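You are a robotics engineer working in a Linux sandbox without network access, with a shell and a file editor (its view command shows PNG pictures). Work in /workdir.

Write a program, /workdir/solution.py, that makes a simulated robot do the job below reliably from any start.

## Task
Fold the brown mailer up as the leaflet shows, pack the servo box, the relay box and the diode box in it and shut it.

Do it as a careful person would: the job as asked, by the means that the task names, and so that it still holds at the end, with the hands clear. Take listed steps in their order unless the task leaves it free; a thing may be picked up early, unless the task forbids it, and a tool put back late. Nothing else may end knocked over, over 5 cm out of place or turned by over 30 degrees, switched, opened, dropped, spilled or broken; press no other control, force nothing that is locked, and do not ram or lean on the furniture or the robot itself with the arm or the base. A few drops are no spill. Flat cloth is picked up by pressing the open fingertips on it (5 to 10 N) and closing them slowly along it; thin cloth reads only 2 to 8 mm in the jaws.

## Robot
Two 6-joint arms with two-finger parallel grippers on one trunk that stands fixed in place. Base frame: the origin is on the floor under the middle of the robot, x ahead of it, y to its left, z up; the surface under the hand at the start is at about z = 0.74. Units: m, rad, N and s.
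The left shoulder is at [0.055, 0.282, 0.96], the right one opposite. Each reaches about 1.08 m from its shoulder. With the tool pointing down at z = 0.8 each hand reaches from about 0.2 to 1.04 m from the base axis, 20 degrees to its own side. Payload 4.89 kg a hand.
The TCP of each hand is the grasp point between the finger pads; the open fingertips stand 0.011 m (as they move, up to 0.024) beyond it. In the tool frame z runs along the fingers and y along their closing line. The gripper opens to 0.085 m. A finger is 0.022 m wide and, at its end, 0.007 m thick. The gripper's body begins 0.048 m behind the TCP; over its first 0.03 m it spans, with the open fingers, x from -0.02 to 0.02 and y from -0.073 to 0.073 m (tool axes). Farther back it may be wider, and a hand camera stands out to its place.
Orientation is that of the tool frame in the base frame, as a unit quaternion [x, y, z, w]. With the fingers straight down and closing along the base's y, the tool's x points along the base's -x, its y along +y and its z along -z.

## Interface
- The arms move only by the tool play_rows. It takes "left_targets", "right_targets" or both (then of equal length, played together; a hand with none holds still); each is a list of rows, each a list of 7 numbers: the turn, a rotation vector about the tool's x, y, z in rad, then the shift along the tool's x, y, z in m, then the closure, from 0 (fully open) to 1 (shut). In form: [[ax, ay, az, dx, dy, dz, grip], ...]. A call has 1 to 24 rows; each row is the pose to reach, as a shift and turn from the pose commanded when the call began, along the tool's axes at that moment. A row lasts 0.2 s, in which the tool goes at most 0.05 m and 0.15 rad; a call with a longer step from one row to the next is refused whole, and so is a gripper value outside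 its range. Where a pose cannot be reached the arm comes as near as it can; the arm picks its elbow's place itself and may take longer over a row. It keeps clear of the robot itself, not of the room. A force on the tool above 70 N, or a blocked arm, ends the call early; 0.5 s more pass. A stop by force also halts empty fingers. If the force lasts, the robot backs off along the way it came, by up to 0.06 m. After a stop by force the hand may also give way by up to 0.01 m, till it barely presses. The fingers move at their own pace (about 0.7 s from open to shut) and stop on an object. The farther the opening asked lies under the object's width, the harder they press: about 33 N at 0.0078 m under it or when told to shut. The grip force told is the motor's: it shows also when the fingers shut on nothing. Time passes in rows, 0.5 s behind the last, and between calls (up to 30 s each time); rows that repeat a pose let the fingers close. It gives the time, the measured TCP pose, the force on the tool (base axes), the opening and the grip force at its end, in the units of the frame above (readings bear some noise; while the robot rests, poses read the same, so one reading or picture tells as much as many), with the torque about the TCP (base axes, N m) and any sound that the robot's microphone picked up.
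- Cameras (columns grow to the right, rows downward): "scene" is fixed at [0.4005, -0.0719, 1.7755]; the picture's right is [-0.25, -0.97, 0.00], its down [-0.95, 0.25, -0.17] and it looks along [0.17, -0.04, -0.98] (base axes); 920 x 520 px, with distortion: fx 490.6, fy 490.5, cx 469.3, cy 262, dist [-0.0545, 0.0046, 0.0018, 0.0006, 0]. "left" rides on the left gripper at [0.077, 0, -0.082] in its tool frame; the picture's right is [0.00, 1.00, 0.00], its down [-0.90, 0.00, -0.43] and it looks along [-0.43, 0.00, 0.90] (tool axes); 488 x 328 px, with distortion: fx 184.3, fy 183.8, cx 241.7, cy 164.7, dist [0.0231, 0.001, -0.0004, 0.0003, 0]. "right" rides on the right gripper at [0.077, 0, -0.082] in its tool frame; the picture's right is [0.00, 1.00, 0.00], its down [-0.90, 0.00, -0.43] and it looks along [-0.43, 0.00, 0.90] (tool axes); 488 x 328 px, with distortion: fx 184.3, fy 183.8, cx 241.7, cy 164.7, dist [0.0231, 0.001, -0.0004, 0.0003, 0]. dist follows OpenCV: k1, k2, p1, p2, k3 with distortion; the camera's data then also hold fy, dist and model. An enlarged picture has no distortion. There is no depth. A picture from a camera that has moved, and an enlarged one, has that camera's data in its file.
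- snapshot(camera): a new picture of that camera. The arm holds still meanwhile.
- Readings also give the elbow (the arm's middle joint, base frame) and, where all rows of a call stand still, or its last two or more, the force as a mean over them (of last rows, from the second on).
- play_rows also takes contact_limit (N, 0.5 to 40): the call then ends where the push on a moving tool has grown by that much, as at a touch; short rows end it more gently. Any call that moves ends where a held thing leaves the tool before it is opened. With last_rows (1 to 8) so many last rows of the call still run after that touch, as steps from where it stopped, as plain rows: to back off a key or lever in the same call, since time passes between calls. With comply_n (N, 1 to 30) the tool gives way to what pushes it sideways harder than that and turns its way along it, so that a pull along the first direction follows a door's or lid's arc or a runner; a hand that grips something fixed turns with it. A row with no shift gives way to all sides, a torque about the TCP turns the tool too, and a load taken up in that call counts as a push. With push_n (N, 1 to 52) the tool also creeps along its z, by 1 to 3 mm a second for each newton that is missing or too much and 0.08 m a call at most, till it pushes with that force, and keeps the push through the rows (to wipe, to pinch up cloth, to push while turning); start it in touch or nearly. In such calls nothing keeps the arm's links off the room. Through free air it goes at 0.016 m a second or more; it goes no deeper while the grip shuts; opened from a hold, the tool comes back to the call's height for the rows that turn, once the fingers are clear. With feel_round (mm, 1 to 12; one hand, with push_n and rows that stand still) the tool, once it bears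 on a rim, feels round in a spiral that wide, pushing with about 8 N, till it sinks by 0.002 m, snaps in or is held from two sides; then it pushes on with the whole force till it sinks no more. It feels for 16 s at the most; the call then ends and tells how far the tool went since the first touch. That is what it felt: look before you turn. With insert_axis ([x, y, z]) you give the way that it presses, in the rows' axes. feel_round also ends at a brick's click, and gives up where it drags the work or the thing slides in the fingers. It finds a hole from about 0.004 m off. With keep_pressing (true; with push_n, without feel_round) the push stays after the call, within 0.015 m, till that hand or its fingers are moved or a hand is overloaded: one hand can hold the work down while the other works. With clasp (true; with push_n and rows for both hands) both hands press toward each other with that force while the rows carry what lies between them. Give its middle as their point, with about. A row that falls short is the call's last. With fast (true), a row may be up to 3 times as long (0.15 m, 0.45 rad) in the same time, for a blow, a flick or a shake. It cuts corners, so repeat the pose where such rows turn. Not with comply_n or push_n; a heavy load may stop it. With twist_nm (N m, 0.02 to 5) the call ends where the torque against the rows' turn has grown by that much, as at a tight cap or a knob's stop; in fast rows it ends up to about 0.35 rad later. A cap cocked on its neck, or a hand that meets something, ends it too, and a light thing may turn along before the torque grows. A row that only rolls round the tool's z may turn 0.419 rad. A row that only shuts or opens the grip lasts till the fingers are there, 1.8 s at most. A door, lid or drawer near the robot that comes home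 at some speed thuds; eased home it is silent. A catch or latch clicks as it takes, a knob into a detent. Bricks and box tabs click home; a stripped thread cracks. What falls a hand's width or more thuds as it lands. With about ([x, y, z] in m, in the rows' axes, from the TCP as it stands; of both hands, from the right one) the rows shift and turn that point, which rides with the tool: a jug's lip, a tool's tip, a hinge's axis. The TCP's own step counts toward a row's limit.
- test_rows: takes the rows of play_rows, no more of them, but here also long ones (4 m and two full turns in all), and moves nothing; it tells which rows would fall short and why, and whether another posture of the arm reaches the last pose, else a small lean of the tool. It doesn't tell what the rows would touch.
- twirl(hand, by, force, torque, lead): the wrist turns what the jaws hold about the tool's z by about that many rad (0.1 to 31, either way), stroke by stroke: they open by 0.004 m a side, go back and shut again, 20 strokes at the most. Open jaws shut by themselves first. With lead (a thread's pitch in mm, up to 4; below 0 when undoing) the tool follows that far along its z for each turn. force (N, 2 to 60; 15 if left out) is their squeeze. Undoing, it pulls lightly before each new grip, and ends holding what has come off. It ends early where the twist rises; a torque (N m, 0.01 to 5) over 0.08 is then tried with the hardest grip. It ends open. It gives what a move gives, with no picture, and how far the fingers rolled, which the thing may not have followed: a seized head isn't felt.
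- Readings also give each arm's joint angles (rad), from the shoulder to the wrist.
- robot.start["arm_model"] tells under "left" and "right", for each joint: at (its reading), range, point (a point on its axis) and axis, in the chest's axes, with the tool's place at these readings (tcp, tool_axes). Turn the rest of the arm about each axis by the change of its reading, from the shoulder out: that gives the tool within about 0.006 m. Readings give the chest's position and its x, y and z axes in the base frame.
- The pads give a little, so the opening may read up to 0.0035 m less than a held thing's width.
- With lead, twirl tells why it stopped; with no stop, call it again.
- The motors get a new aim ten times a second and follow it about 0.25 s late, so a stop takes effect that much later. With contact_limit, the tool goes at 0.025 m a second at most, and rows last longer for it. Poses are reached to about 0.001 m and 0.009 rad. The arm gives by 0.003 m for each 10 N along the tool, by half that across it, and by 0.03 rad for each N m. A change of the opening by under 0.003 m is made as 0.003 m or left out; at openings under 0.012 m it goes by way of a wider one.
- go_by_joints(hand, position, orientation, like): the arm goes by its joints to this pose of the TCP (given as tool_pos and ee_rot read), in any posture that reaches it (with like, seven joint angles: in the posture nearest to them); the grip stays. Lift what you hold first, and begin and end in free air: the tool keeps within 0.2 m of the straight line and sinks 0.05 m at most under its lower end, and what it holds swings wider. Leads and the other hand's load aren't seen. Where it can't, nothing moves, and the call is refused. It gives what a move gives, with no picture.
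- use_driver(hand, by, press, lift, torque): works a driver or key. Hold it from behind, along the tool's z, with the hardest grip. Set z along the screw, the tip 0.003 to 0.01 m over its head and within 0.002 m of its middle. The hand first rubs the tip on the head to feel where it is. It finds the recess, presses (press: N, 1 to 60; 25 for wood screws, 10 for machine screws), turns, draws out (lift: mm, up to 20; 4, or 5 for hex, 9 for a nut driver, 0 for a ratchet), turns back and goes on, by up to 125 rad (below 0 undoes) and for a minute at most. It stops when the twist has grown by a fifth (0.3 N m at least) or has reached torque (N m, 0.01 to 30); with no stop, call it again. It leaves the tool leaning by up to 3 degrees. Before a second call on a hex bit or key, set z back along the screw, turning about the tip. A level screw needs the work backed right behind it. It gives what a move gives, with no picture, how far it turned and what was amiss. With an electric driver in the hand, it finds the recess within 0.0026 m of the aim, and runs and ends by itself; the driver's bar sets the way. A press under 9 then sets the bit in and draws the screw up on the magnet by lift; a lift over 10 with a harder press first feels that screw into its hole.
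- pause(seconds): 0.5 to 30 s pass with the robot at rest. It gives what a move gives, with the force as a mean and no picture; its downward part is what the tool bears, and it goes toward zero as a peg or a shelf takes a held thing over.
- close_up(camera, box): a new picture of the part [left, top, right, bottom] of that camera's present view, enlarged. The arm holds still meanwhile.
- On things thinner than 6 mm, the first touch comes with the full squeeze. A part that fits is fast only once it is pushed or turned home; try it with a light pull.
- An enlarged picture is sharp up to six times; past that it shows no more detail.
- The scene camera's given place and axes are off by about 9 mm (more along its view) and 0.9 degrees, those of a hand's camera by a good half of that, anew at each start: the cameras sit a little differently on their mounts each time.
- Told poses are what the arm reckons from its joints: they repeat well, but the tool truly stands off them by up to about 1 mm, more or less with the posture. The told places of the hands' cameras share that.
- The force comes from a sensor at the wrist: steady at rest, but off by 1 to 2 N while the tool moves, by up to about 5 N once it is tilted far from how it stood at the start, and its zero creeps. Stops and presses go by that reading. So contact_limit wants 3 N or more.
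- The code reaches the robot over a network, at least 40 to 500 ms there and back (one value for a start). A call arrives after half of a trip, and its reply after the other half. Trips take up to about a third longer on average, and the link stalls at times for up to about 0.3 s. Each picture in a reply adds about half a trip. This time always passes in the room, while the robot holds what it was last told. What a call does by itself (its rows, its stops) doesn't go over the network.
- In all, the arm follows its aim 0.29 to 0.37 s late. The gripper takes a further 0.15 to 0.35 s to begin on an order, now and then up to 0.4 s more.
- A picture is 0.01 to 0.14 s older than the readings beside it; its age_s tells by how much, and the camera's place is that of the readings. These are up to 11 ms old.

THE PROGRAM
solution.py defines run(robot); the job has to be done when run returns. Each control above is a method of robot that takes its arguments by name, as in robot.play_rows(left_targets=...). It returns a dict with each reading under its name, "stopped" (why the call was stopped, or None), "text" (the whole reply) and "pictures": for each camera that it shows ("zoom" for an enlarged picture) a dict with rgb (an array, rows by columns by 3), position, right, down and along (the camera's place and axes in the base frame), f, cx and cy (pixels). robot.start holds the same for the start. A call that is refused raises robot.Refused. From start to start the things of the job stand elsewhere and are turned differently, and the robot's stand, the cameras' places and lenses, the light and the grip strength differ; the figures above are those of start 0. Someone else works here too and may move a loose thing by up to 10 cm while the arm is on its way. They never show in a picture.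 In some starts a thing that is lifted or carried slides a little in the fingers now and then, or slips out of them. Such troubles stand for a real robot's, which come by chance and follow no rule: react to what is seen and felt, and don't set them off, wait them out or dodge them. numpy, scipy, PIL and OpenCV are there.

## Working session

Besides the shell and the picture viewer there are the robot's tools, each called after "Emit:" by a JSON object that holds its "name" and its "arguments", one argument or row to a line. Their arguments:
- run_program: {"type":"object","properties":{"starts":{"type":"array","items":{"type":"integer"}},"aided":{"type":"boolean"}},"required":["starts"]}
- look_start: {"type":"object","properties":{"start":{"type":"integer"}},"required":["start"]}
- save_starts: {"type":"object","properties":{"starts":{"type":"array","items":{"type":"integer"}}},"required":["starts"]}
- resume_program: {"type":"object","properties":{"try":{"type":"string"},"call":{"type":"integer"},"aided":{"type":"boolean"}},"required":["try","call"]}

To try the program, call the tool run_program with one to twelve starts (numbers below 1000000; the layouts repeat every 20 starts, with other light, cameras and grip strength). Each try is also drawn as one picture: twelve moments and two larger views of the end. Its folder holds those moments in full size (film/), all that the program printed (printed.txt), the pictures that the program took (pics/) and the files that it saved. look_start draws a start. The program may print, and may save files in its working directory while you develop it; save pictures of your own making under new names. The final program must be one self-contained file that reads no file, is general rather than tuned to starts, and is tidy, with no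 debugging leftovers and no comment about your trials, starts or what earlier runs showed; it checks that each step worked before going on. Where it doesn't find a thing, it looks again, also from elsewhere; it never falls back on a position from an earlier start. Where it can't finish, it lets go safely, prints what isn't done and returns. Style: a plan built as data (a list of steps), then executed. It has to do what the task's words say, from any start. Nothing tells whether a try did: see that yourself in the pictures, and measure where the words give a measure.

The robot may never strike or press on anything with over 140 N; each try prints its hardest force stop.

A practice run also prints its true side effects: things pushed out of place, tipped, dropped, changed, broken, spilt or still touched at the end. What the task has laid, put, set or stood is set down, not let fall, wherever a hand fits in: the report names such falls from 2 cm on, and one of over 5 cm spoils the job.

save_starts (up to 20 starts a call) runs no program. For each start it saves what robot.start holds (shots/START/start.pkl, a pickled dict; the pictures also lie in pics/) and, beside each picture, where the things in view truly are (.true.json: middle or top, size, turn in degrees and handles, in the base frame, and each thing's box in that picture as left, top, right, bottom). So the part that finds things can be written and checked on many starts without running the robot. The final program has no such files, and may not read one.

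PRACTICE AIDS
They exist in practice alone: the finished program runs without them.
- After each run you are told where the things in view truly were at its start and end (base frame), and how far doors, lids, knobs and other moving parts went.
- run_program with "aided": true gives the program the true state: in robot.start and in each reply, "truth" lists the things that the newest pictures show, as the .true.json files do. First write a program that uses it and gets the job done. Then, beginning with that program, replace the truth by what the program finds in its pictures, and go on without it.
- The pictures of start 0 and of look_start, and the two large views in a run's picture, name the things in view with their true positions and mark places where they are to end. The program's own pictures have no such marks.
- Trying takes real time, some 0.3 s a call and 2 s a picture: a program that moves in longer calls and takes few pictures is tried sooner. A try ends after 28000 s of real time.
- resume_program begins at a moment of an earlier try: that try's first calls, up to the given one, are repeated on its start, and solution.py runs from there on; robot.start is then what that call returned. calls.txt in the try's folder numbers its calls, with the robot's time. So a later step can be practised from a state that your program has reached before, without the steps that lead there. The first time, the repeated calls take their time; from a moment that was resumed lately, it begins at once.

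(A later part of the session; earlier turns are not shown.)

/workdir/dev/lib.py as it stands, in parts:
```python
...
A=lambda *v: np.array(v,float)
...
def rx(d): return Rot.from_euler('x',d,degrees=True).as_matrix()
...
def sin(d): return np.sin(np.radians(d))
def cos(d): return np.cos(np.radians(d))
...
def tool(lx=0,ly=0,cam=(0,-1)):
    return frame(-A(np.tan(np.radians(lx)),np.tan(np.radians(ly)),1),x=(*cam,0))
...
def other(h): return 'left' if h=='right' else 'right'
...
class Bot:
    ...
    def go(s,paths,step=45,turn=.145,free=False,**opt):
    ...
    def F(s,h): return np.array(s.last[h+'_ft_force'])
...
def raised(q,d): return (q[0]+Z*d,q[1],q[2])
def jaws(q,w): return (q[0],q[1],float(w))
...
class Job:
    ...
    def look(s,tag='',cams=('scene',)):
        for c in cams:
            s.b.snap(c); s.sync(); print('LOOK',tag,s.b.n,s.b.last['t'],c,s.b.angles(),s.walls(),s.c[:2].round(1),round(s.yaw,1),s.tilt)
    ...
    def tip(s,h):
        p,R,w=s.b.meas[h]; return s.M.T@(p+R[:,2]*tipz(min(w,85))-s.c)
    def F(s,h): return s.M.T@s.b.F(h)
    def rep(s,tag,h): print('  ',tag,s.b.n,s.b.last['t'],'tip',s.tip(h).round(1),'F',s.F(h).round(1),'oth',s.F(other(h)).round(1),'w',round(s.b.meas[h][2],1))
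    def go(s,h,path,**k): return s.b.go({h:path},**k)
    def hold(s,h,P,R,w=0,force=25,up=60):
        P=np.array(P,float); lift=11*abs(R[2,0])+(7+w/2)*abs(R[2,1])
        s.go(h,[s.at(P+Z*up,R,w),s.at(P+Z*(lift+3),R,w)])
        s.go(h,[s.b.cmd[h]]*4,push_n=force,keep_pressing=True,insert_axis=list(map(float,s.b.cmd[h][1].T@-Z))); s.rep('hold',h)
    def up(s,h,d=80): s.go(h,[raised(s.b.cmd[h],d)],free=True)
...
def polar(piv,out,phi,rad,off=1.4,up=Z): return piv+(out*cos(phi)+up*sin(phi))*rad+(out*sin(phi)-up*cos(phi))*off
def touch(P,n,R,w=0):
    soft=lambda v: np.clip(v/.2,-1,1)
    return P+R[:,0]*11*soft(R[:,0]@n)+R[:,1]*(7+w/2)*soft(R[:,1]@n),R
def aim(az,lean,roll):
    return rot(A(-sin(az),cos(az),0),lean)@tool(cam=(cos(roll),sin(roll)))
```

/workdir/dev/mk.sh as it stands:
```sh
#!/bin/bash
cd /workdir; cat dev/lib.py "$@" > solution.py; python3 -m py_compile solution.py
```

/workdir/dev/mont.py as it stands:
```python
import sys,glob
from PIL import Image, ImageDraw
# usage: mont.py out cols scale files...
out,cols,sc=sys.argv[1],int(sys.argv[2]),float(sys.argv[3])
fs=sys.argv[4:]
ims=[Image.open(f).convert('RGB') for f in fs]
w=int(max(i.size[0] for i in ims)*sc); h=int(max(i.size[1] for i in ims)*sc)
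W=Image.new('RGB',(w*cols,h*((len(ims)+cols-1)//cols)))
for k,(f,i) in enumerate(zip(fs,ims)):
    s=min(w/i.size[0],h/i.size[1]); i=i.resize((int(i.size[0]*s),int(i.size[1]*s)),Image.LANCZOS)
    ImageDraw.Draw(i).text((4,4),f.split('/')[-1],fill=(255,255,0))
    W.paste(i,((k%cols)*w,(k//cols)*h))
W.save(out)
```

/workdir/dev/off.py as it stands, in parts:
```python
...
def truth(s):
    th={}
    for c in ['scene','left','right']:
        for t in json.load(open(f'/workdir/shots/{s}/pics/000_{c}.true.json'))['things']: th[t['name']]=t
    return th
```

Emit:
{"name": "resume_program", "arguments": {
  "try": "023_start16",
  "call": 186,
  "aided": true
}}

```text
start 16: the program ran to its end; ended at 276 s after 19 calls; force stops 0; side effects: mailer left inner is still touched; picture: runs/024_start16/film.png
truly, at the start (base frame, m): brown mailer middle [0.403, -0.027, 0.741], turned -130.0 degrees; servo box middle [0.584, 0.199, 0.75], turned -93.0 degrees; brown mailer inside top [0.406, -0.029, 0.743], turned -130.0 degrees; relay box middle [0.402, -0.273, 0.75], turned 152.0 degrees; diode box middle [0.574, -0.308, 0.75], turned 114.0 degrees; brown mailer left inner wall middle [0.519, 0.114, 0.741], turned to 0.0 degrees (shut 90.0, open 0.0); brown mailer left wall top middle [0.498, 0.089, 0.741], turned to 0.0 degrees (shut 90.0, open 0.0); brown mailer left outer wall middle [0.478, 0.064, 0.741], turned to -0.0 degrees (shut 90.0, open 0.0); brown mailer left back ear middle [0.535, 0.005, 0.741], turned to 0.0 degrees (shut 90.0, open 0.0); brown mailer left front ear middle [0.409, 0.109, 0.741], turned to -0.0 degrees (shut 90.0, open 0.0); brown mailer right lid wing middle [0.468, -0.207, 0.741], turned to 0.0 degrees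 (shut 90.0, open 0.0); brown mailer left lid wing middle [0.593, -0.056, 0.741], turned to 0.0 degrees (shut 90.0, open 0.0); brown mailer tuck flap middle [0.59, -0.181, 0.741], turned to -0.0 degrees (shut 90.0, open 0.0); brown mailer back wall middle [0.467, -0.079, 0.741], turned to -0.0 degrees (shut 90.0, open 0.0); brown mailer lid middle [0.53, -0.131, 0.741], turned to -0.0 degrees (shut 90.0, open 0.0); mailer leaflet middle [0.839, -0.036, 0.873], turned -69.0 degrees
truly, at the end (base frame, m): brown mailer middle [0.444, -0.013, 0.742], turned -86.0 degrees; servo box middle [0.428, -0.579, 0.75], turned -90.0 degrees; brown mailer inside top [0.448, -0.012, 0.743], turned -86.0 degrees; relay box middle [0.429, -0.38, 0.75], turned 90.0 degrees; diode box middle [0.43, -0.48, 0.75], turned 90.0 degrees; brown mailer left wall top middle [0.434, 0.137, 0.741], turned to -0.7 degrees (shut 90.0, open 0.0); brown mailer left inner wall middle [0.432, 0.169, 0.741], turned to 1.0 degrees (shut 90.0, open 0.0); brown mailer left outer wall middle [0.436, 0.105, 0.742], turned to -0.2 degrees (shut 90.0, open 0.0); brown mailer right inner wall middle [0.45, -0.111, 0.804], turned to 71.2 degrees (shut 90.0, open 0.0); brown mailer left back ear middle [0.499, 0.1, 0.768], turned to -11.2 degrees (shut 90.0, open 0.0); brown mailer right lid wing middle [0.521, -0.106, 0.851], turned to 0.5 degrees (shut 90.0, open 0.0); brown mailer left front ear middle [0.365, 0.086, 0.767], turned to -36.4 degrees (shut 90.0, open 0.0); brown mailer right wall top middle [0.452, -0.137, 0.79], turned to 36.5 degrees (shut 90.0, open 0.0); brown mailer lid middle [0.515, -0.008, 0.851], turned to 0.5 degrees (shut 90.0, open 0.0); brown mailer right front ear middle [0.415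, -0.104, 0.772], turned to 79.2 degrees (shut 90.0, open 0.0); brown mailer right back ear middle [0.485, -0.099, 0.772], turned to 79.2 degrees (shut 90.0, open 0.0)
truly, parts that move: brown mailer left inner wall turns from 90 (shut) to 0 (open) degrees: 0 at the start, 0 to 1.3 on the way, 1 at the end; brown mailer left wall top turns from 90 (shut) to 0 (open) degrees: 0 at the start, -1.1 to 0.3 on the way, -0.7 at the end; brown mailer left outer wall turns from 90 (shut) to 0 (open) degrees: -0 at the start, -1.7 to -0 on the way, -0.2 at the end; brown mailer left back ear turns from 90 (shut) to 0 (open) degrees: 0 at the start, -11.2 to 0 on the way, -11.2 at the end; brown mailer left front ear turns from 90 (shut) to 0 (open) degrees: -0 at the start, -36.5 to -0 on the way, -36.4 at the end; brown mailer right lid wing turns from 90 (shut) to 0 (open) degrees: 0 at the start, 0 to 0.5 on the way, 0.5 at the end; brown mailer left lid wing turns from 90 (shut) to 0 (open) degrees: 0 at the start, 0 to 0.6 on the way, 0.6 at the end; brown mailer tuck flap turns from 90 (shut) to 0 (open) degrees: -0 at the start, -0 to -0 on the way, -0 at the end
LOOK  1 258.9 left FW=80 LBE=-11 LFE=-36 RBE=90 RFE=90 RIW=121 ROW=90 RWT=58 bw~80 fw~81 [443.2   0.9] -86.3 0
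   shut 3 265.2 tip [85.3 -5.9 19.7] F [-0.4  0.7 -0.1] oth [ 2.5 -0.9 24.3] w 9.2
LOOK  4 265.2 left FW=81 LBE=-11 LFE=-36 RBE=90 RFE=90 RIW=120 ROW=90 RWT=60 bw~82 fw~81 [443.2   0.9] -86.3 0
   2 5 266.5 tip [85.3 -5.9 19.6] F [0.5 0.1 4.4] oth [ 2.4 -0.5 24.2] w 9.2
LOOK  6 266.5 left FW=81 LBE=-11 LFE=-36 RBE=90 RFE=90 RIW=120 ROW=90 RWT=60 bw~82 fw~81 [443.2   0.9] -86.3 0

   4 7 267.8 tip [85.3 -5.8 19.5] F [ 1.3 -1.   9.1] oth [ 2.8 -0.5 24. ] w 9.2
LOOK  8 267.8 left FW=81 LBE=-11 LFE=-36 RBE=90 RFE=90 RIW=119 ROW=90 RWT=60 bw~82 fw~81 [443.2   0.9] -86.3 0

   6 9 269.0 tip [85.4 -5.6 18.5] F [ 1.9 -1.5 12.2] oth [ 2.5 -0.3 23.7] w 9.2
LOOK  10 269.0 left FW=81 LBE=-11 LFE=-36 RBE=90 RFE=90 RIW=119 ROW=90 RWT=61 bw~82 fw~81 [443.2   0.9] -86.3 0

   9 11 271.1 tip [85.1 -5.3 15.9] F [ 1.6 -1.1 12.9] oth [ 2.3 -0.6 23.4] w 9.2
LOOK  12 271.1 left FW=81 LBE=-11 LFE=-36 RBE=90 RFE=90 RIW=118 ROW=90 RWT=61 bw~82 fw~81 [443.2   0.9] -86.3 0

   12 13 272.6 tip [85.  -5.3 15.8] F [ 2.4 -2.6 19.5] oth [ 2.6  0.1 23.5] w 9.2
LOOK  14 272.6 left FW=81 LBE=-11 LFE=-36 RBE=90 RFE=90 RIW=118 ROW=90 RWT=61 bw~82 fw~81 [443.2   0.9] -86.3 0

LOOK open 16 274.2 left FW=81 LBE=-11 LFE=-36 RBE=89 RFE=89 RIW=111 ROW=90 RWT=58 bw~82 fw~81 [443.2   0.9] -86.3 0
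LOOK done 18 275.7 right LBE=-11 LFE=-36 RBE=79 RFE=79 RIW=71 RWT=36 bw~81 fw~81 [444.  -12.7] -86.2 0
LOOK done 19 275.7 left LBE=-11 LFE=-36 RBE=79 RFE=79 RIW=71 RWT=36 bw~81 fw~81 [444.  -12.7] -86.2 0
```

```bash
cd /workdir; ls runs/024_start16/pics | head -8; python3 dev/mont.py v/a.png 2 1.5 $(ls runs/024_start16/pics/*zoom*.png) $(ls runs/024_start16/pics/*right.png | tail -1)
```

```text
229_left.json
229_left.png
230_left.json
230_left.png
231_zoom.json
231_zoom.png
234_left.json
234_left.png
```

View /workdir/v/a.png

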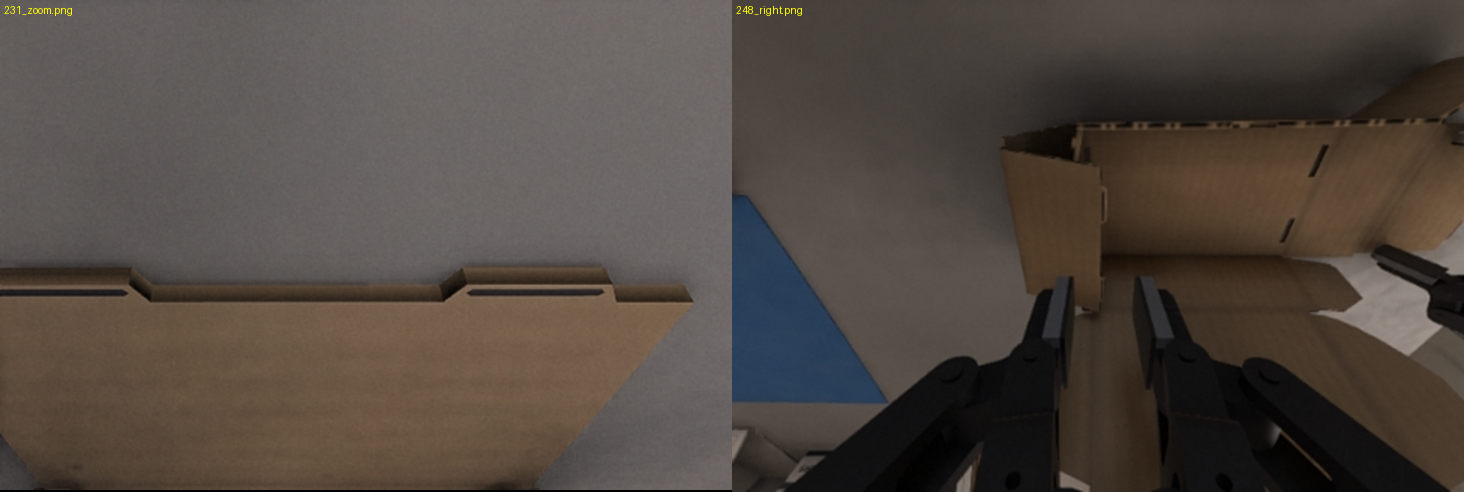

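```bash
cd /workdir; cat > dev/s2.py <<'EOF'
def corner(j,P,out,R):
    # pose with the closed fingers' leading bottom corner (narrow side) on P
    return j.at(P+R[:,0]*11*np.sign(R[:,0]@out),R)
def edge_lift(j,h,piv,out,length,R,want,sag,top=65):
    def at(phi,rad,dz): return corner(j,polar(piv,out,phi,rad)+Z*dz,out,R)
    j.go(h,[at(0,length+8,100),at(0,length+8,5)],free=True); F0=j.F(h); dz=-1.
    for k in range(3):
        j.go(h,[at(0,length+8,dz)],step=4); f=(j.F(h)-F0)[2]
        if f>1.5: break
        dz-=1.2
    z0=j.tip(h)[2]; dz+=(f-1)*.35; rad=length-want*.5
    for k in range(3):
        j.go(h,[at(0,rad,dz)],step=4); f=(j.F(h)-F0); f=f@out-.5*max(f[2],0); j.rep('edge',h)
        if f>want-1: break
        rad-=np.clip((want-f)*.6,.8,3)
    j.go(h,[at(p,rad-np.interp(p,*sag),z0) for p in np.linspace(0,top,14)[1:]],step=6 if length<100 else 12); j.rep('lift',h)
def front_wall(j):
    j.hold('left',(15,25,2.8),tool(-35,15))
    h='right'; R=tool()
    edge_lift(j,h,A(25,-54,1.4),-Y,57.3,R,10,([0,40,65],[0,0,-2]))
    P=lambda phi,rad,x=25: corner(j,polar(A(x,-54,1.4),-Y,phi,rad),-Y,R)
    j.go(h,[P(78,51),P(90,49,30),P(105,48,38),P(120,48,46)],step=8); j.rep(120,h); j.look('120',['left'])
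    j.go(h,[P(90,48,46),P(60,50,46),P(45,70,46),raised(P(45,70,46),50)],step=20,free=True); j.look('FW',['left'])
def break_back(j,top=55):
    b=j.b; h='right'; j.up('left',60)
    j.hold('left',(-5,82,2.8),tool(-35,10),force=20)
    hinge=A(0,54,1.4)
    def P(psi,w,dy=0):
        f=hinge+rx(-psi)@A(40,-108+dy,0); turn=rx(-psi*.55)
        return j.at(f+turn@A(0,0,34),turn@tool(cam=(1,0)),w)
    j.go(h,[raised(P(0,70,-8),60),P(0,70,-8)]); j.go(h,[P(0,50,-4),P(0,30),P(0,30),P(0,0)]); j.go(h,[P(0,0)]*2); j.rep('pinch',h)
    j.go(h,[P(p,0) for p in np.linspace(0,top,7)[1:]],step=12); j.rep('top',h); j.look('top',['left'])
    j.go(h,[P(p,0) for p in np.linspace(top,28,4)[1:]],step=15)
    j.go('left',[j.at((-60,70,90),tool(-35,10)),j.at((-145,0,110),tool(-30,0,cam=(-1,0)),85)],free=True)
    j.go(h,[P(p,0) for p in (20,10,1)],step=15); j.rep('down',h)
    j.hold('left',(-145,0,2.8),tool(-30,0,cam=(-1,0)),w=85,up=30)
    j.go(h,[jaws(b.cmd[h],70)]); j.up(h,100); j.look('broken',['left'])
def sink(j,h,path,z,limit=45):
    # follow path(z) downward until the measured tip is at z
    zc=j.tip(h)[2]
    for k in range(5):
        miss=j.tip(h)[2]-z
        if miss<1 or j.F(h)[2]>limit: break
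        zc-=min(12,miss*1.4); j.go(h,[path(max(z,j.tip(h)[2]-12),zc)],step=3); j.rep('sink',h); j.look('',[other(h)])
def back_wall(j,rest):
    h='right'; piv=A(-20,54,1.4)
    P=lambda phi,rad,d: corner(j,polar(piv,Y,phi,rad)-Z*d,Y,tool())
    j.go(h,[P(rest+25,235,0),P(rest,228,0),P(rest,228,24)],free=True); j.go(h,[P(rest,212,20)],step=8); j.rep('touch',h)
    j.go(h,[P(p,212,20) for p in np.linspace(rest,50,6)]+[P(p,212,25) for p in range(60,91,10)]+[P(p,187,0) for p in range(100,141,10)],step=25); j.rep(140,h); j.look('140',['left'])
    j.go(h,[P(p,187,0) for p in range(130,69,-10)]+[P(60,200,0),P(60,250,0)],step=35,free=True); j.look('rest',['left'])
    def Q(phi,x,lean,roll,r=46): return j.at(*touch(polar(A(x,54,1.4),Y,phi,r),Y*sin(phi)-Z*cos(phi),aim(65,lean,roll)))
    j.go(h,[j.at((100,190,190),aim(65,30,-80)),j.at((100,140,70),aim(65,58,-80)),Q(50,66,58,-80)],free=True)
    j.go(h,[Q(70,66,58,-80),Q(80,64,55,-80),Q(90,62,52,-80),Q(100,58,46,-82),Q(110,54,40,-85),Q(122,47,30,-88,48),Q(135,40,20,-90,50)],step=10); j.rep(135,h)
    sink(j,h,lambda z,zc: j.at((36,21+(z-12)*.25,zc),aim(65,20,-90)),13)
    j.go(h,[Q(135,45,20,-90),Q(110,55,40,-85),Q(90,62,52,-80),Q(65,66,58,-80),j.at((150,110,80),aim(65,50,-80))],step=20,free=True); j.look('BW',['left'])
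def front_over(j):
    h='right'; R=tool(0,-15)
    P=lambda phi,rad: corner(j,polar(A(30,-54,1.4),-Y,phi,rad),-Y,R)
    j.go(h,[j.at((200,60,110),tool(20,10)),j.at((170,-60,110),tool()),j.at((30,-120,90),tool()),j.at((30,-125,30),tool())],free=True)
    j.go(h,[j.at((30,-100,32),tool()),P(80,48),P(95,48),P(110,50),P(125,52),P(135,53)],step=10); j.rep(135,h)
    sink(j,h,lambda z,zc: j.at((30,-13-(z-12)*.35,zc),R),12)
    j.go(h,[P(140,52),P(115,50),P(95,50),P(75,55),raised(P(75,55),50)],step=20,free=True); j.look('FW',['left'])
EOF
cat > dev/s3.py <<'EOF'
EARS={1:[(-65,40,45,8,18),(-37,40,45,5,18),(0,38,48,0,16),(45,38,45,-5,14),(90,38,38,-15,14),(120,40,30,-22,15),(170,42,28,-24,15)],
     -1:[(-65,38,0,0,30),(-30,38,10,0,28),(0,38,25,0,22),(45,38,35,0,15),(90,30,40,0,13),(120,32,40,-3,13),(170,42,42,8,14)]}
def ear(j,h,sy,top=168):
    sx=1 if h=='right' else -1; K=np.array(EARS[sy],float); out=X*sx; inn=-Y*sy
    def Q(th,dr=0):
        r,lx,ly,z=[np.interp(th,K[:,0],K[:,i]) for i in (1,2,3,4)]
        R=tool(sx*lx,ly); p,_=touch(polar(A(85*sx,54*sy,z),out,th,r+dr,up=inn),out*sin(th)-inn*cos(th),R); p[2]=z
        return j.at(p,R)
    q=Q(-65)
    if sy>0:
        pre=(q[0]+j.M@A(45*sx,25*sy,15),q[1],0.); j.go(h,[j.at((210*sx,-40,100),tool(sx*20,0)),j.at((200*sx,110,80),tool(sx*45,8)),pre,q],free=True)
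    else: j.go(h,[raised(q,60),q],free=True)
    j.go(h,[Q(t) for t in np.arange(-45,91,15)],step=12); j.rep(90,h); j.look('90',[other(h)])
    j.go(h,[Q(t) for t in np.linspace(105,top,5)],step=10); j.rep(top,h); j.look('top',[other(h)])
    q=Q(70); j.go(h,[Q(t) for t in (135,110,90,70)]+[(q[0]+j.M@A(50*sx,0,45),q[1],0.)],step=20,free=True); j.look('rest',[other(h)])
EOF
cat > dev/s4.py <<'EOF'
def side(j,h,W=45,y=-6):
    sx=1 if h=='right' else -1; out=X*sx
    j.go(h,[j.at((190*sx,0,100),tool(sx*15,0,cam=(sx,-1)))],free=True)
    edge_lift(j,h,A(88*sx,y,1.4),out,122,tool(cam=(sx,0)),6,([0,15,30,65],[0,1,1,2.75]))
    def N(x,z,a=0): return j.at((sx*x,y,z),tool(0,-8,cam=(sx*cos(a),-sin(a))))
    for path in ([N(125,108),N(105,108),N(85,105)],[N(68,94,30),N(56,78,70),N(49,66,90)]):
        j.go(h,path+path[-1:],step=6); j.rep('over',h); j.look('',[other(h)])
    R=tool(0,-8)
    def C(x,z,w=W): return j.at((sx*(x+w/2),y,z),R,w)
    for path in ([C(49,66,15),C(49,66,30),C(50,66)],[C(50,45)],[C(51,28)],[C(58,24,35),C(66,22,26)],[C(73,20,18)],[C(78,20,12)],[C(80.5,20,8)]):
        j.go(h,path+path[-1:],step=5); j.rep('roll',h); j.look('',[other(h)])
    j.go(h,[C(57,22,45)]*4); j.look('open',[other(h)]); j.go(h,[C(57,100,45)],free=True); j.look('done',[h])
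EOF
cat > dev/e6.py <<'EOF'
def run(robot):
    j=Job(robot); b=j.b; j.look('',['left'])
    front_wall(j); break_back(j); r=b.truth['back wall']['now']+b.truth['lid']['now']*.73; back_wall(j,r); front_over(j)
    ear(j,'right',1); ear(j,'right',-1); side(j,'right')
EOF
dev/mk.sh dev/s1.py dev/s2.py dev/s3.py dev/s4.py dev/e6.py
```

```text
(no output)
```

Emit:
{"name": "resume_program", "arguments": {
  "try": "015_start16",
  "call": 64,
  "aided": true
}}

```text
start 16: the program ran to its end; ended at 257 s after 100 calls; force stops 1, the hardest at 70 N; side effects: mailer left roll is still touched; picture: runs/025_start16/film.png
truly, at the start (base frame, m): brown mailer middle [0.403, -0.027, 0.741], turned -130.0 degrees; servo box middle [0.584, 0.199, 0.75], turned -93.0 degrees; brown mailer inside top [0.406, -0.029, 0.743], turned -130.0 degrees; relay box middle [0.402, -0.273, 0.75], turned 152.0 degrees; diode box middle [0.574, -0.308, 0.75], turned 114.0 degrees; brown mailer left inner wall middle [0.519, 0.114, 0.741], turned to 0.0 degrees (shut 90.0, open 0.0); brown mailer left wall top middle [0.498, 0.089, 0.741], turned to 0.0 degrees (shut 90.0, open 0.0); brown mailer left outer wall middle [0.478, 0.064, 0.741], turned to -0.0 degrees (shut 90.0, open 0.0); brown mailer left back ear middle [0.535, 0.005, 0.741], turned to 0.0 degrees (shut 90.0, open 0.0); brown mailer left front ear middle [0.409, 0.109, 0.741], turned to -0.0 degrees (shut 90.0, open 0.0); brown mailer right lid wing middle [0.468, -0.207, 0.741], turned to 0.0 degrees (shut 90.0, open 0.0); brown mailer left lid wing middle [0.593, -0.056, 0.741], turned to 0.0 degrees (shut 90.0, open 0.0); brown mailer tuck flap middle [0.59, -0.181, 0.741],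 turned to -0.0 degrees (shut 90.0, open 0.0); brown mailer back wall middle [0.467, -0.079, 0.741], turned to -0.0 degrees (shut 90.0, open 0.0); brown mailer lid middle [0.53, -0.131, 0.741], turned to -0.0 degrees (shut 90.0, open 0.0); mailer leaflet middle [0.839, -0.036, 0.873], turned -69.0 degrees
truly, at the end (base frame, m): brown mailer middle [0.45, 0.006, 0.742], turned -86.0 degrees; servo box middle [0.428, -0.579, 0.75], turned -90.0 degrees; brown mailer inside top [0.454, 0.006, 0.743], turned -86.0 degrees; diode box middle [0.43, -0.48, 0.75], turned 90.0 degrees; brown mailer left wall top middle [0.439, 0.155, 0.741], turned to 0.5 degrees (shut 90.0, open 0.0); brown mailer left outer wall middle [0.441, 0.123, 0.742], turned to -0.5 degrees (shut 90.0, open 0.0); brown mailer left inner wall middle [0.436, 0.187, 0.742], turned to 0.4 degrees (shut 90.0, open 0.0); brown mailer right inner wall middle [0.457, -0.093, 0.806], turned to 62.3 degrees (shut 90.0, open 0.0); brown mailer left back ear middle [0.508, 0.117, 0.768], turned to -21.8 degrees (shut 90.0, open 0.0); brown mailer left front ear middle [0.371, 0.103, 0.769], turned to -41.2 degrees (shut 90.0, open 0.0); brown mailer right lid wing middle [0.526, -0.087, 0.852], turned to 0.5 degrees (shut 90.0, open 0.0); brown mailer right wall top middle [0.459, -0.119, 0.79], turned to 40.3 degrees (shut 90.0, open 0.0); brown mailer right front ear middle [0.424, -0.083, 0.77], turned to 85.6 degrees (shut 90.0, open 0.0); brown mailer right back ear middle [0.491, -0.08, 0.772], turned to 82.9 degrees (shut 90.0, open 0.0); brown mailer right outer wall middle [0.457, -0.101, 0.764], turned to 51.2 degrees (shut 90.0, open 0.0); brown mailer lid middle [0.518, 0.01, 0.851], turned to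 0.9 degrees (shut 90.0, open 0.0)
truly, parts that move: brown mailer left inner wall turns from 90 (shut) to 0 (open) degrees: 0 at the start, 0 to 1.4 on the way, 0.4 at the end; brown mailer left wall top turns from 90 (shut) to 0 (open) degrees: 0 at the start, -1.1 to 0.5 on the way, 0.5 at the end; brown mailer left outer wall turns from 90 (shut) to 0 (open) degrees: -0 at the start, -1.1 to 1.6 on the way, -0.5 at the end; brown mailer left back ear turns from 90 (shut) to 0 (open) degrees: 0 at the start, -42.1 to 0.3 on the way, -21.8 at the end; brown mailer left front ear turns from 90 (shut) to 0 (open) degrees: -0 at the start, -78.8 to 0.2 on the way, -41.2 at the end; brown mailer right lid wing turns from 90 (shut) to 0 (open) degrees: 0 at the start, 0 to 0.6 on the way, 0.5 at the end; brown mailer left lid wing turns from 90 (shut) to 0 (open) degrees: 0 at the start, 0 to 0.6 on the way, 0.5 at the end; brown mailer tuck flap turns from 90 (shut) to 0 (open) degrees: -0 at the start, -0 to 2.8 on the way, 1.4 at the end
9.6   0.9] -85.6 0
   edge 76 228.9 tip [220.  -6.   0.] F [6.2 0.4 3.9] oth [-0.1  0.5  5.4] w 0.0
   edge 77 229.8 tip [219.2  -6.    0. ] F [ 8.3 -0.3  4.3] oth [-2.4  0.7  5.3] w 0.0
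   lift 78 233.2 tip [148.6  -6.3 104.7] F [1.6 0.1 0.5] oth [-1.4  0.9  4.6] w 0.0
   over 79 236.8 tip [ 85.2  -6.5 105.3] F [2.  0.2 0.2] oth [-0.3  0.8  4.8] w 0.0
LOOK  80 236.8 left LBE=-22 LFE=-41 RBE=90 RFE=90 RIW=8 ROW=90 RWT=10 bw~78 fw~87 [448.7   2. ] -85.9 0
   over 81 240.2 tip [50.6 -5.6 65.9] F [1.5 1.1 2.5] oth [-0.3  0.8  4.9] w 0.0
LOOK  82 240.2 left FW=87 LBE=-22 LFE=-41 RBE=94 RFE=90 RIW=22 ROW=90 RWT=66 bw~80 fw~86 [448.9   2. ] -85.9 0
   roll 83 242.5 tip [72.5 -7.  65.7] F [-0.2 -0.2  1.5] oth [-0.3  1.1  5.1] w 44.8
LOOK  84 242.5 left FW=87 LBE=-22 LFE=-41 RBE=88 RFE=89 RIW=17 ROW=85 RWT=76 bw~79 fw~87 [448.8   2. ] -85.9 0
   roll 85 244.6 tip [71.8 -6.7 45.7] F [0.3 0.4 2.8] oth [0.  0.5 5.2] w 44.8
LOOK  86 244.6 left BW=80 FW=87 LBE=-22 LFE=-41 RBE=94 RFE=89 RIW=45 ROW=89 RWT=73 bw~79 fw~87 [448.7   2. ] -85.9 0
   roll 87 246.4 tip [73.8 -6.7 28.4] F [-0.3  0.8  1.5] oth [0.2 0.7 5.1] w 44.8
LOOK  88 246.4 left BW=80 FW=87 LBE=-22 LFE=-41 RBE=91 RFE=89 RIW=65 ROW=89 RWT=74 bw~79 fw~87 [448.7   2. ] -85.9 0
   roll 89 247.9 tip [78.9 -6.5 22.5] F [-1.   0.7  1.5] oth [1.3 0.8 4.8] w 26.4
LOOK  90 247.9 left BW=81 FW=87 LBE=-22 LFE=-41 RBE=89 RFE=89 RIW=85 ROW=89 RWT=74 bw~81 fw~87 [448.6   1.7] -85.9 0
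   roll 91 249.1 tip [82.1 -6.3 20. ] F [0.5 1.1 0.4] oth [1.4 0.7 4.7] w 17.6
LOOK  92 249.1 left BW=81 FW=87 LBE=-22 LFE=-41 RBE=89 RFE=89 RIW=97 ROW=89 RWT=73 bw~82 fw~86 [448.9   1.3] -85.9 0
   note 93 ['stopped in row 2 (right hand): the held thing left the tool; the commanded pose is now the measured one']
   STOP 93 stopped in row 2 (right hand): the held thing left the tool; the commanded pose is now the measured one
   roll 93 251.4 tip [83.2 -6.9 19.6] F [ 1.   0.5 -0.4] oth [1.6 0.8 0.6] w 13.2
LOOK  94 251.4 left BW=81 FW=87 LBE=-22 LFE=-41 RBE=90 RFE=90 RIW=108 ROW=90 RWT=67 bw~81 fw~87 [448.4   1.7] -86.0 0
   roll 95 253.6 tip [84.  -5.4 19.9] F [ 0.5  1.1 -0.1] oth [1.4 0.8 0.9] w 9.2
LOOK  96 253.6 left BW=82 FW=87 LBE=-22 LFE=-41 RBE=90 RFE=90 RIW=112 ROW=90 RWT=68 bw~82 fw~86 [449.   3.] -86.0 0
LOOK open 98 255.2 left BW=82 FW=87 LBE=-22 LFE=-41 RBE=89 RFE=89 RIW=90 ROW=88 RWT=61 bw~82 fw~88 [449.2   5.9] -85.8 0
LOOK done 100 256.5 right LBE=-22 LFE=-41 RBE=83 RFE=86 RIW=62 ROW=51 RWT=40 bw~83 fw~87 [449.7   5.6] -85.7 0
```

```bash
cd /workdir; head -66 runs/025_start16/printed.txt | cut -c1-170
```

```text
LOOK  1 102.5 left  bw~1 fw~1 [419.8   1. ] -88.7 0
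   hold 3 106.4 tip [14.9 26.   5.4] F [-1.8 -6.8 24. ] oth [ 0.4  0.5 -0.3] w 0.0
   edge 6 111.5 tip [  24.7 -120.7   -0.1] F [-0.1 -9.7  2.4] oth [-3.  -2.3 24.6] w 0.0
   edge 7 112.4 tip [  24.8 -120.5   -0.1] F [-0.4 -9.9  2.4] oth [-2.7 -1.3 25.1] w 0.0
   lift 8 115.8 tip [ 25.2 -91.5  50.2] F [ 2.5 -9.8  8.1] oth [-1.4  2.2 24.1] w 0.0
   120 9 118.1 tip [ 45.1 -42.7  42.7] F [-1.5 -3.   2.2] oth [-1.3  1.8 24.7] w 0.0
LOOK 120 10 118.1 left FW=116 bw~1 fw~116 [423.3   0.7] -88.3 0
LOOK FW 12 120.8 left FW=58 bw~1 fw~58 [423.3   0.6] -88.3 0
   hold 15 125.2 tip [-4.7 82.6  4.8] F [-0.9 -6.6 22.4] oth [-0.2  0.5 -0.4] w 0.0
   pinch 18 131.4 tip [ 39.7 -54.7  35.6] F [ 0.4 -2.5  0.6] oth [-0.4 -5.5 19.8] w 2.8
   top 19 134.7 tip [ 42.4   6.5 117.6] F [ 4.3 -8.5 -2.9] oth [ 2.5  6.7 20.5] w 3.2
LOOK top 20 134.7 left BW=50 FW=68 bw~3 fw~109 [442.5  -0.8] -87.0 52
   down 23 142.1 tip [ 39.7 -52.8  37.9] F [0.9 0.9 0.8] oth [ 1.3  0.6 -1.2] w 2.8
   hold 25 145.0 tip [-144.9   -0.6    7.3] F [ 2.2 -3.8 24.6] oth [-0.6  1.5 -0.7] w 85.6
LOOK broken 28 148.1 left BW=19 FW=58 bw~20 fw~59 [443.7  -0.3] -87.1 0
   touch 30 153.1 tip [-20.4 267.1  54.9] F [0.9 7.7 2.6] oth [ 2.1 -3.4 24.9] w 0.0
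   140 31 159.7 tip [-19.5 -76.4 121.4] F [0.3 1.  1.2] oth [ 1.5 -2.7 24.3] w 0.0
LOOK 140 32 159.7 left BW=134 FW=57 LID=9 TF=3 bw~133 fw~57 [443.   -0.2] -87.5 0
LOOK rest 34 162.7 left BW=67 FW=57 bw~67 fw~57 [443.   -0.2] -87.5 0
   135 36 168.8 tip [35.7 31.1 35.7] F [0.7 3.3 1.2] oth [ 1.9 -2.3 24.8] w 0.0
   sink 37 170.5 tip [35.3 26.5 30.3] F [-1.   4.3 15.1] oth [ 2.  -2.2 23.9] w 0.0
LOOK  38 170.5 left BW=141 FW=57 LBE=-8 RBE=-8 bw~141 fw~57 [443.   -0.2] -87.5 0
   sink 39 172.5 tip [35.1 26.7 23.6] F [ 0.2  3.9 28.8] oth [ 1.9 -1.5 23.5] w 0.0
LOOK  40 172.5 left BW=148 FW=57 LBE=-23 RBE=-23 bw~148 fw~57 [443.1  -0.1] -87.4 0
   SHORT 41 right [ 3.7  1.2 18.2] [0.391, 0.567, 0.0, 1.822, 2.128, 1.316, 0.311]
   sink 41 174.4 tip [34.8 24.8 18. ] F [ 2.2  0.8 46.7] oth [ 2.3 -2.6 26.6] w 0.0
LOOK  42 174.4 left BW=154 FW=57 LBE=-42 RBE=-42 bw~154 fw~57 [443.1  -0.1] -87.4 0
   SHORT 43 right [ -4.1  -0.3 -16.7] [0.093, 0.78, 0.0, 1.367, 1.351, 1.211, -0.279]
LOOK BW 44 178.2 left BW=87 LBE=-22 RBE=-22 bw~87 fw~57 [443.1  -0.1] -87.4 0
   135 46 185.2 tip [ 30.5 -28.2  37.7] F [ 0.2 -3.1  0.5] oth [ 2.3 -2.  24.3] w 0.0
   sink 47 187.2 tip [ 30.1 -19.2  31. ] F [ 0.  -8.3 12.2] oth [ 3.1 -1.  26. ] w 0.0
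LOOK  48 187.2 left BW=86 FW=143 LBE=-22 LFE=-10 RBE=-22 RFE=-10 bw~85 fw~141 [447.2   0.3] -86.2 0
   sink 49 189.0 tip [ 29.4 -18.5  24.9] F [  2.3 -15.1  28.6] oth [ 3.  -0.4 24.9] w 0.0
LOOK  50 189.0 left BW=86 FW=150 LBE=-22 LFE=-28 RBE=-22 RFE=-28 bw~87 fw~150 [448.8   0.9] -85.7 0
   sink 51 190.9 tip [ 29.9 -15.6  15.3] F [  4.1 -13.4  32.9] oth [ 2.6  0.  24.3] w 0.0
LOOK  52 190.9 left BW=86 FW=163 LBE=-22 LFE=-72 RBE=-22 RFE=-72 bw~87 fw~163 [448.8   1. ] -85.7 0
   SHORT 53 right [-2.2 -0.2 16.2] [0.625, 0.487, 0.0, 2.189, 2.911, 1.714, 0.538]
   sink 53 192.2 tip [ 30.  -14.9  13.5] F [  3.5 -13.6  36.9] oth [ 2.1 -1.4 26. ] w 0.0
LOOK  54 192.2 left BW=86 FW=164 LBE=-22 LFE=-79 RBE=-22 RFE=-79 bw~87 fw~165 [449.   1.] -85.6 0
   note 55 ['stopped in row 6 (right hand): the force on the tool passed its limit at 70 N (the readings are from after the stop); the commanded pose is now the measured 
   STOP 55 stopped in row 6 (right hand): the force on the tool passed its limit at 70 N (the readings are from after the stop); the commanded pose is now the measured on
   SHORT 55 right [-1.   0.3 20.7] [0.62, 0.478, 0.0, 2.187, 2.902, 1.705, 0.527]
   sink 55 193.8 tip [ 29.5 -13.8  15.9] F [ 0.3 -4.4 10.9] oth [ 1.7 -0.4  4.9] w 0.0
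LOOK  56 193.8 left BW=86 FW=162 LBE=-22 LFE=-78 RBE=-22 RFE=-78 bw~86 fw~162 [450.    1.1] -85.4 0
LOOK FW 58 196.5 left BW=86 FW=94 LBE=-22 LFE=-41 RFE=-41 bw~86 fw~95 [449.9   1.1] -85.5 0
   90 60 203.6 tip [93.4 22.8 14.1] F [ 2.6  2.8 -0.1] oth [ 1.3 -0.   5.6] w 0.0
LOOK 90 61 203.6 left BW=89 LBE=-22 LFE=-41 RBE=89 RFE=-41 bw~90 fw~94 [449.1   0.8] -85.8 0
   168 62 206.5 tip [48.7 33.4 15.1] F [1.4 1.1 0.3] oth [0.6 0.7 5.2] w 0.0
LOOK top 63 206.5 left BW=79 FW=94 LBE=-22 LFE=-41 RBE=161 RFE=-41 bw~78 fw~94 [449.5   0.9] -85.6 0
LOOK rest 65 209.4 left LBE=-22 LFE=-41 RBE=83 RFE=-41 bw~78 fw~94 [449.4   0.9] -85.6 0
   90 67 215.6 tip [ 92.5 -23.9  12.7] F [ 1.7  1.7 -0.2] oth [0.4 0.5 5.4] w 0.0
LOOK 90 68 215.6 left FW=92 LBE=-22 LFE=-41 RBE=83 RFE=87 bw~79 fw~93 [450.1   1. ] -85.3 0
   168 69 218.2 tip [ 47.9 -33.1  13.8] F [1.3 3.  0.1] oth [1.  0.6 5.4] w 0.0
LOOK top 70 218.2 left BW=78 FW=87 LBE=-22 LFE=-41 RBE=83 RFE=166 bw~79 fw~87 [449.9   0.9] -85.5 0
LOOK rest 72 220.8 left FW=87 LBE=-22 LFE=-41 RBE=83 RFE=86 bw~78 fw~87 [449.6   0.9] -85.6 0
   edge 76 228.9 tip [220.  -6.   0.] F [6.2 0.4 3.9] oth [-0.1  0.5  5.4] w 0.0
   edge 77 229.8 tip [219.2  -6.    0. ] F [ 8.3 -0.3  4.3] oth [-2.4  0.7  5.3] w 0.0
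   lift 78 233.2 tip [148.6  -6.3 104.7] F [1.6 0.1 0.5] oth [-1.4  0.9  4.6] w 0.0
   over 79 236.8 tip [ 85.2  -6.5 105.3] F [2.  0.2 0.2] oth [-0.3  0.8  4.8] w 0.0
LOOK  80 236.8 left LBE=-22 LFE=-41 RBE=90 RFE=90 RIW=8 ROW=90 RWT=10 bw~78 fw~87 [448.7   2. ] -85.9 0
   over 81 240.2 tip [50.6 -5.6 65.9] F [1.5 1.1 2.5] oth [-0.3  0.8  4.9] w 0.0
LOOK  82 240.2 left FW=87 LBE=-22 LFE=-41 RBE=94 RFE=90 RIW=22 ROW=90 RWT=66 bw~80 fw~86 [448.9   2. ] -85.9 0
   roll 83 242.5 tip [72.5 -7.  65.7] F [-0.2 -0.2  1.5] oth [-0.3  1.1  5.1] w 44.8
LOOK  84 242.5 left FW=87 LBE=-22 LFE=-41 RBE=88 RFE=89 RIW=17 ROW=85 RWT=76 bw~79 fw~87 [448.8   2. ] -85.9 0
   roll 85 244.6 tip [71.8 -6.7 45.7] F [0.3 0.4 2.8] oth [0.  0.5 5.2] w 44.8
LOOK  86 244.6 left BW=80 FW=87 LBE=-22 LFE=-41 RBE=94 RFE=89 RIW=45 ROW=89 RWT=73 bw~79 fw~87 [448.7   2. ] -85.9 0
```

```bash
cd /workdir; cat >> dev/s3.py <<'EOF'
def square_back(j,h):
    sx=1 if h=='right' else -1; piv=A(20*sx,54,1.4)
    P=lambda phi,rad: corner(j,polar(piv,Y,phi,rad),Y,tool())
    j.go(h,[j.at((200*sx,0,130),tool(15*sx,0)),j.at((160*sx,60,250),tool()),raised(P(65,200),60),P(65,200)],free=True)
    j.go(h,[P(80,190),P(90,190),P(102,190)],step=15); j.rep('sq',h); j.look('',[other(h)])
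    j.go(h,[P(75,190),raised(P(75,190),60),j.at((160*sx,60,250),tool()),j.at((200*sx,0,130),tool(15*sx,0))],free=True); j.look('',[other(h)])
EOF
cat > dev/e6.py <<'EOF'
def run(robot):
    j=Job(robot); b=j.b; j.look('',['left']); j.up('left',10)
    j.hold('left',(-145,0,2.8),tool(-30,0,cam=(-1,0)),w=85,up=15)
    square_back(j,'right'); side(j,'right')
EOF
dev/mk.sh dev/s1.py dev/s2.py dev/s3.py dev/s4.py dev/e6.py
```

```text
(no output)
```

Emit:
{"name": "resume_program", "arguments": {
  "try": "025_start16",
  "call": 136,
  "aided": true
}}

```text
start 16: the program ran to its end; ended at 268 s after 36 calls; force stops 1, the hardest at 70 N; side effects: mailer left inner is still touched; picture: runs/026_start16/film.png
truly, at the start (base frame, m): brown mailer middle [0.403, -0.027, 0.741], turned -130.0 degrees; servo box middle [0.584, 0.199, 0.75], turned -93.0 degrees; brown mailer inside top [0.406, -0.029, 0.743], turned -130.0 degrees; relay box middle [0.402, -0.273, 0.75], turned 152.0 degrees; diode box middle [0.574, -0.308, 0.75], turned 114.0 degrees; brown mailer left inner wall middle [0.519, 0.114, 0.741], turned to 0.0 degrees (shut 90.0, open 0.0); brown mailer left wall top middle [0.498, 0.089, 0.741], turned to 0.0 degrees (shut 90.0, open 0.0); brown mailer left outer wall middle [0.478, 0.064, 0.741], turned to -0.0 degrees (shut 90.0, open 0.0); brown mailer left back ear middle [0.535, 0.005, 0.741], turned to 0.0 degrees (shut 90.0, open 0.0); brown mailer left front ear middle [0.409, 0.109, 0.741], turned to -0.0 degrees (shut 90.0, open 0.0); brown mailer right lid wing middle [0.468, -0.207, 0.741], turned to 0.0 degrees (shut 90.0, open 0.0); brown mailer left lid wing middle [0.593, -0.056, 0.741], turned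 to 0.0 degrees (shut 90.0, open 0.0); brown mailer tuck flap middle [0.59, -0.181, 0.741], turned to -0.0 degrees (shut 90.0, open 0.0); brown mailer back wall middle [0.467, -0.079, 0.741], turned to -0.0 degrees (shut 90.0, open 0.0); brown mailer lid middle [0.53, -0.131, 0.741], turned to -0.0 degrees (shut 90.0, open 0.0); mailer leaflet middle [0.839, -0.036, 0.873], turned -69.0 degrees
truly, at the end (base frame, m): brown mailer middle [0.451, 0.002, 0.742], turned -85.0 degrees; servo box middle [0.428, -0.579, 0.75], turned -90.0 degrees; brown mailer inside top [0.455, 0.002, 0.743], turned -85.0 degrees; diode box middle [0.43, -0.48, 0.75], turned 90.0 degrees; brown mailer left wall top middle [0.439, 0.151, 0.741], turned to -1.3 degrees (shut 90.0, open 0.0); brown mailer left inner wall middle [0.436, 0.183, 0.741], turned to 1.4 degrees (shut 90.0, open 0.0); brown mailer left outer wall middle [0.441, 0.119, 0.742], turned to -0.0 degrees (shut 90.0, open 0.0); brown mailer right wall top middle [0.458, -0.083, 0.8], turned to 77.6 degrees (shut 90.0, open 0.0); brown mailer right lid wing middle [0.519, -0.091, 0.852], turned to 0.5 degrees (shut 90.0, open 0.0); brown mailer left back ear middle [0.507, 0.114, 0.768], turned to -21.8 degrees (shut 90.0, open 0.0); brown mailer left front ear middle [0.371, 0.098, 0.768], turned to -41.2 degrees (shut 90.0, open 0.0); brown mailer right inner wall middle [0.457, -0.079, 0.772], turned to 101.5 degrees (shut 90.0, open 0.0); brown mailer right outer wall middle [0.458, -0.086, 0.771], turned to 89.6 degrees (shut 90.0, open 0.0); brown mailer right front ear middle [0.426, -0.086, 0.77], turned to 89.5 degrees (shut 90.0, open 0.0); brown mailer right back ear middle [0.49, -0.08, 0.771], turned to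 89.5 degrees (shut 90.0, open 0.0); brown mailer lid middle [0.511, 0.007, 0.852], turned to 1.1 degrees (shut 90.0, open 0.0)
truly, parts that move: brown mailer left inner wall turns from 90 (shut) to 0 (open) degrees: 0 at the start, 0 to 1.5 on the way, 1.4 at the end; brown mailer left wall top turns from 90 (shut) to 0 (open) degrees: 0 at the start, -1.3 to 0.2 on the way, -1.3 at the end; brown mailer left outer wall turns from 90 (shut) to 0 (open) degrees: -0 at the start, -1.1 to 1.6 on the way, -0 at the end; brown mailer left back ear turns from 90 (shut) to 0 (open) degrees: 0 at the start, -42.1 to 0.3 on the way, -21.8 at the end; brown mailer left front ear turns from 90 (shut) to 0 (open) degrees: -0 at the start, -78.8 to 0.2 on the way, -41.2 at the end; brown mailer right lid wing turns from 90 (shut) to 0 (open) degrees: 0 at the start, 0 to 0.6 on the way, 0.5 at the end; brown mailer left lid wing turns from 90 (shut) to 0 (open) degrees: 0 at the start, 0 to 0.6 on the way, 0.5 at the end; brown mailer tuck flap turns from 90 (shut) to 0 (open) degrees: -0 at the start, -0 to 2.8 on the way, 1.7 at the end
1.7 -3.8 24.1] oth [ 0.5  2.2 -0.2] w 85.6
   sq 6 230.8 tip [ 20.9  27.6 186.7] F [-0.2  2.1 -0.3] oth [ 1.8 -2.8 23.7] w 0.0
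LOOK  7 230.8 left BW=93 FW=87 LBE=-22 LFE=-41 LID=13 RBE=83 RFE=86 bw~92 fw~87 [450.    0.9] -85.6 0
LOOK  9 234.1 left BW=87 FW=87 LBE=-22 LFE=-41 RBE=83 RFE=86 bw~89 fw~87 [450.    0.9] -85.6 0
   edge 13 241.3 tip [220.4  -6.2   0.2] F [ 8.6 -2.2  4.2] oth [ 2.5 -0.6 23.3] w 0.0
   lift 14 244.6 tip [149.1  -5.8 106.2] F [1.7 0.4 0.2] oth [ 1.7 -0.6 23.6] w 0.0
   over 15 248.2 tip [ 85.4  -5.4 104.8] F [1.8 1.2 0.4] oth [ 1.7 -0.9 23.8] w 0.0
LOOK  16 248.2 left LBE=-22 LFE=-41 RBE=90 RFE=90 RIW=9 ROW=90 RWT=10 bw~85 fw~87 [450.1   1. ] -85.5 0
   over 17 251.7 tip [48.8 -5.6 66.5] F [1.2 0.  1.8] oth [ 1.6 -0.4 23.6] w 0.0
LOOK  18 251.7 left FW=87 LBE=-22 LFE=-41 RBE=90 RFE=90 RIW=11 ROW=90 RWT=75 bw~85 fw~87 [450.    1.1] -85.6 0
   roll 19 253.9 tip [72.9 -5.6 66.9] F [0.  0.5 1. ] oth [ 1.5 -0.4 23.6] w 44.8
LOOK  20 253.9 left FW=87 LBE=-22 LFE=-41 RBE=88 RFE=89 RIW=9 ROW=84 RWT=83 bw~85 fw~87 [450.    1.1] -85.6 0
   roll 21 256.0 tip [72.4 -5.3 46. ] F [0.4 0.8 3.2] oth [ 1.4 -1.  24. ] w 45.2
LOOK  22 256.0 left BW=85 FW=87 LBE=-22 LFE=-41 RBE=93 RFE=89 RIW=32 ROW=87 RWT=85 bw~85 fw~87 [450.   1.] -85.6 0
   roll 23 257.8 tip [73.2 -5.1 28.7] F [-0.2  0.8  1.9] oth [ 1.7 -0.4 23.5] w 45.2
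LOOK  24 257.8 left BW=86 FW=87 LBE=-22 LFE=-41 RBE=89 RFE=89 RIW=38 ROW=89 RWT=98 bw~87 fw~87 [450.   1.] -85.6 0
   roll 25 259.3 tip [78.1 -5.7 22.3] F [-2.2  1.  -0.5] oth [ 1.9 -0.4 23.5] w 26.8
LOOK  26 259.3 left BW=86 FW=87 LBE=-22 LFE=-41 RBE=89 RFE=89 RIW=59 ROW=89 RWT=98 bw~87 fw~87 [450.   1.] -85.6 0
   roll 27 260.5 tip [79.2 -5.5 21.4] F [-6.  -0.9  1.2] oth [ 2.  -0.6 23.5] w 22.0
LOOK  28 260.5 left BW=86 FW=87 LBE=-22 LFE=-41 RBE=89 RFE=89 RIW=67 ROW=89 RWT=95 bw~87 fw~86 [450.1   1. ] -85.5 0
   roll 29 262.8 tip [82.8 -5.4 22. ] F [-3.6  0.9  4.1] oth [ 3.  -0.9 26.2] w 15.6
LOOK  30 262.8 left BW=86 FW=87 LBE=-22 LFE=-41 RBE=89 RFE=89 RIW=95 ROW=89 RWT=76 bw~87 fw~88 [450.2   1. ] -85.5 0
   roll 31 265.1 tip [85.3 -5.4 22.3] F [2.5 0.8 4.7] oth [ 2.7 -0.8 26. ] w 9.6
LOOK  32 265.1 left BW=86 FW=87 LBE=-22 LFE=-41 RBE=90 RFE=90 RIW=109 ROW=90 RWT=71 bw~87 fw~88 [450.2   1. ] -85.5 0
LOOK open 34 266.8 left BW=86 FW=87 LBE=-22 LFE=-41 RBE=90 RFE=90 RIW=102 ROW=90 RWT=77 bw~86 fw~86 [451.    1.8] -85.3 0
LOOK done 36 268.0 right LBE=-22 LFE=-41 RBE=90 RFE=90 RIW=102 ROW=90 RWT=78 bw~86 fw~86 [450.9   1.9] -85.3 0
```

```bash
cd /workdir; grep -n -i "note\|click\|sound" runs/026_start16/printed.txt runs/026_start16/calls.txt | cut -c1-200; python3 dev/mont.py v/a.png 2 1.5 $(ls runs/026_start16/pics/*left.png | tail -1) $(ls runs/026_start16/pics/*right.png | tail -1)
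```

```text
(no output)
```

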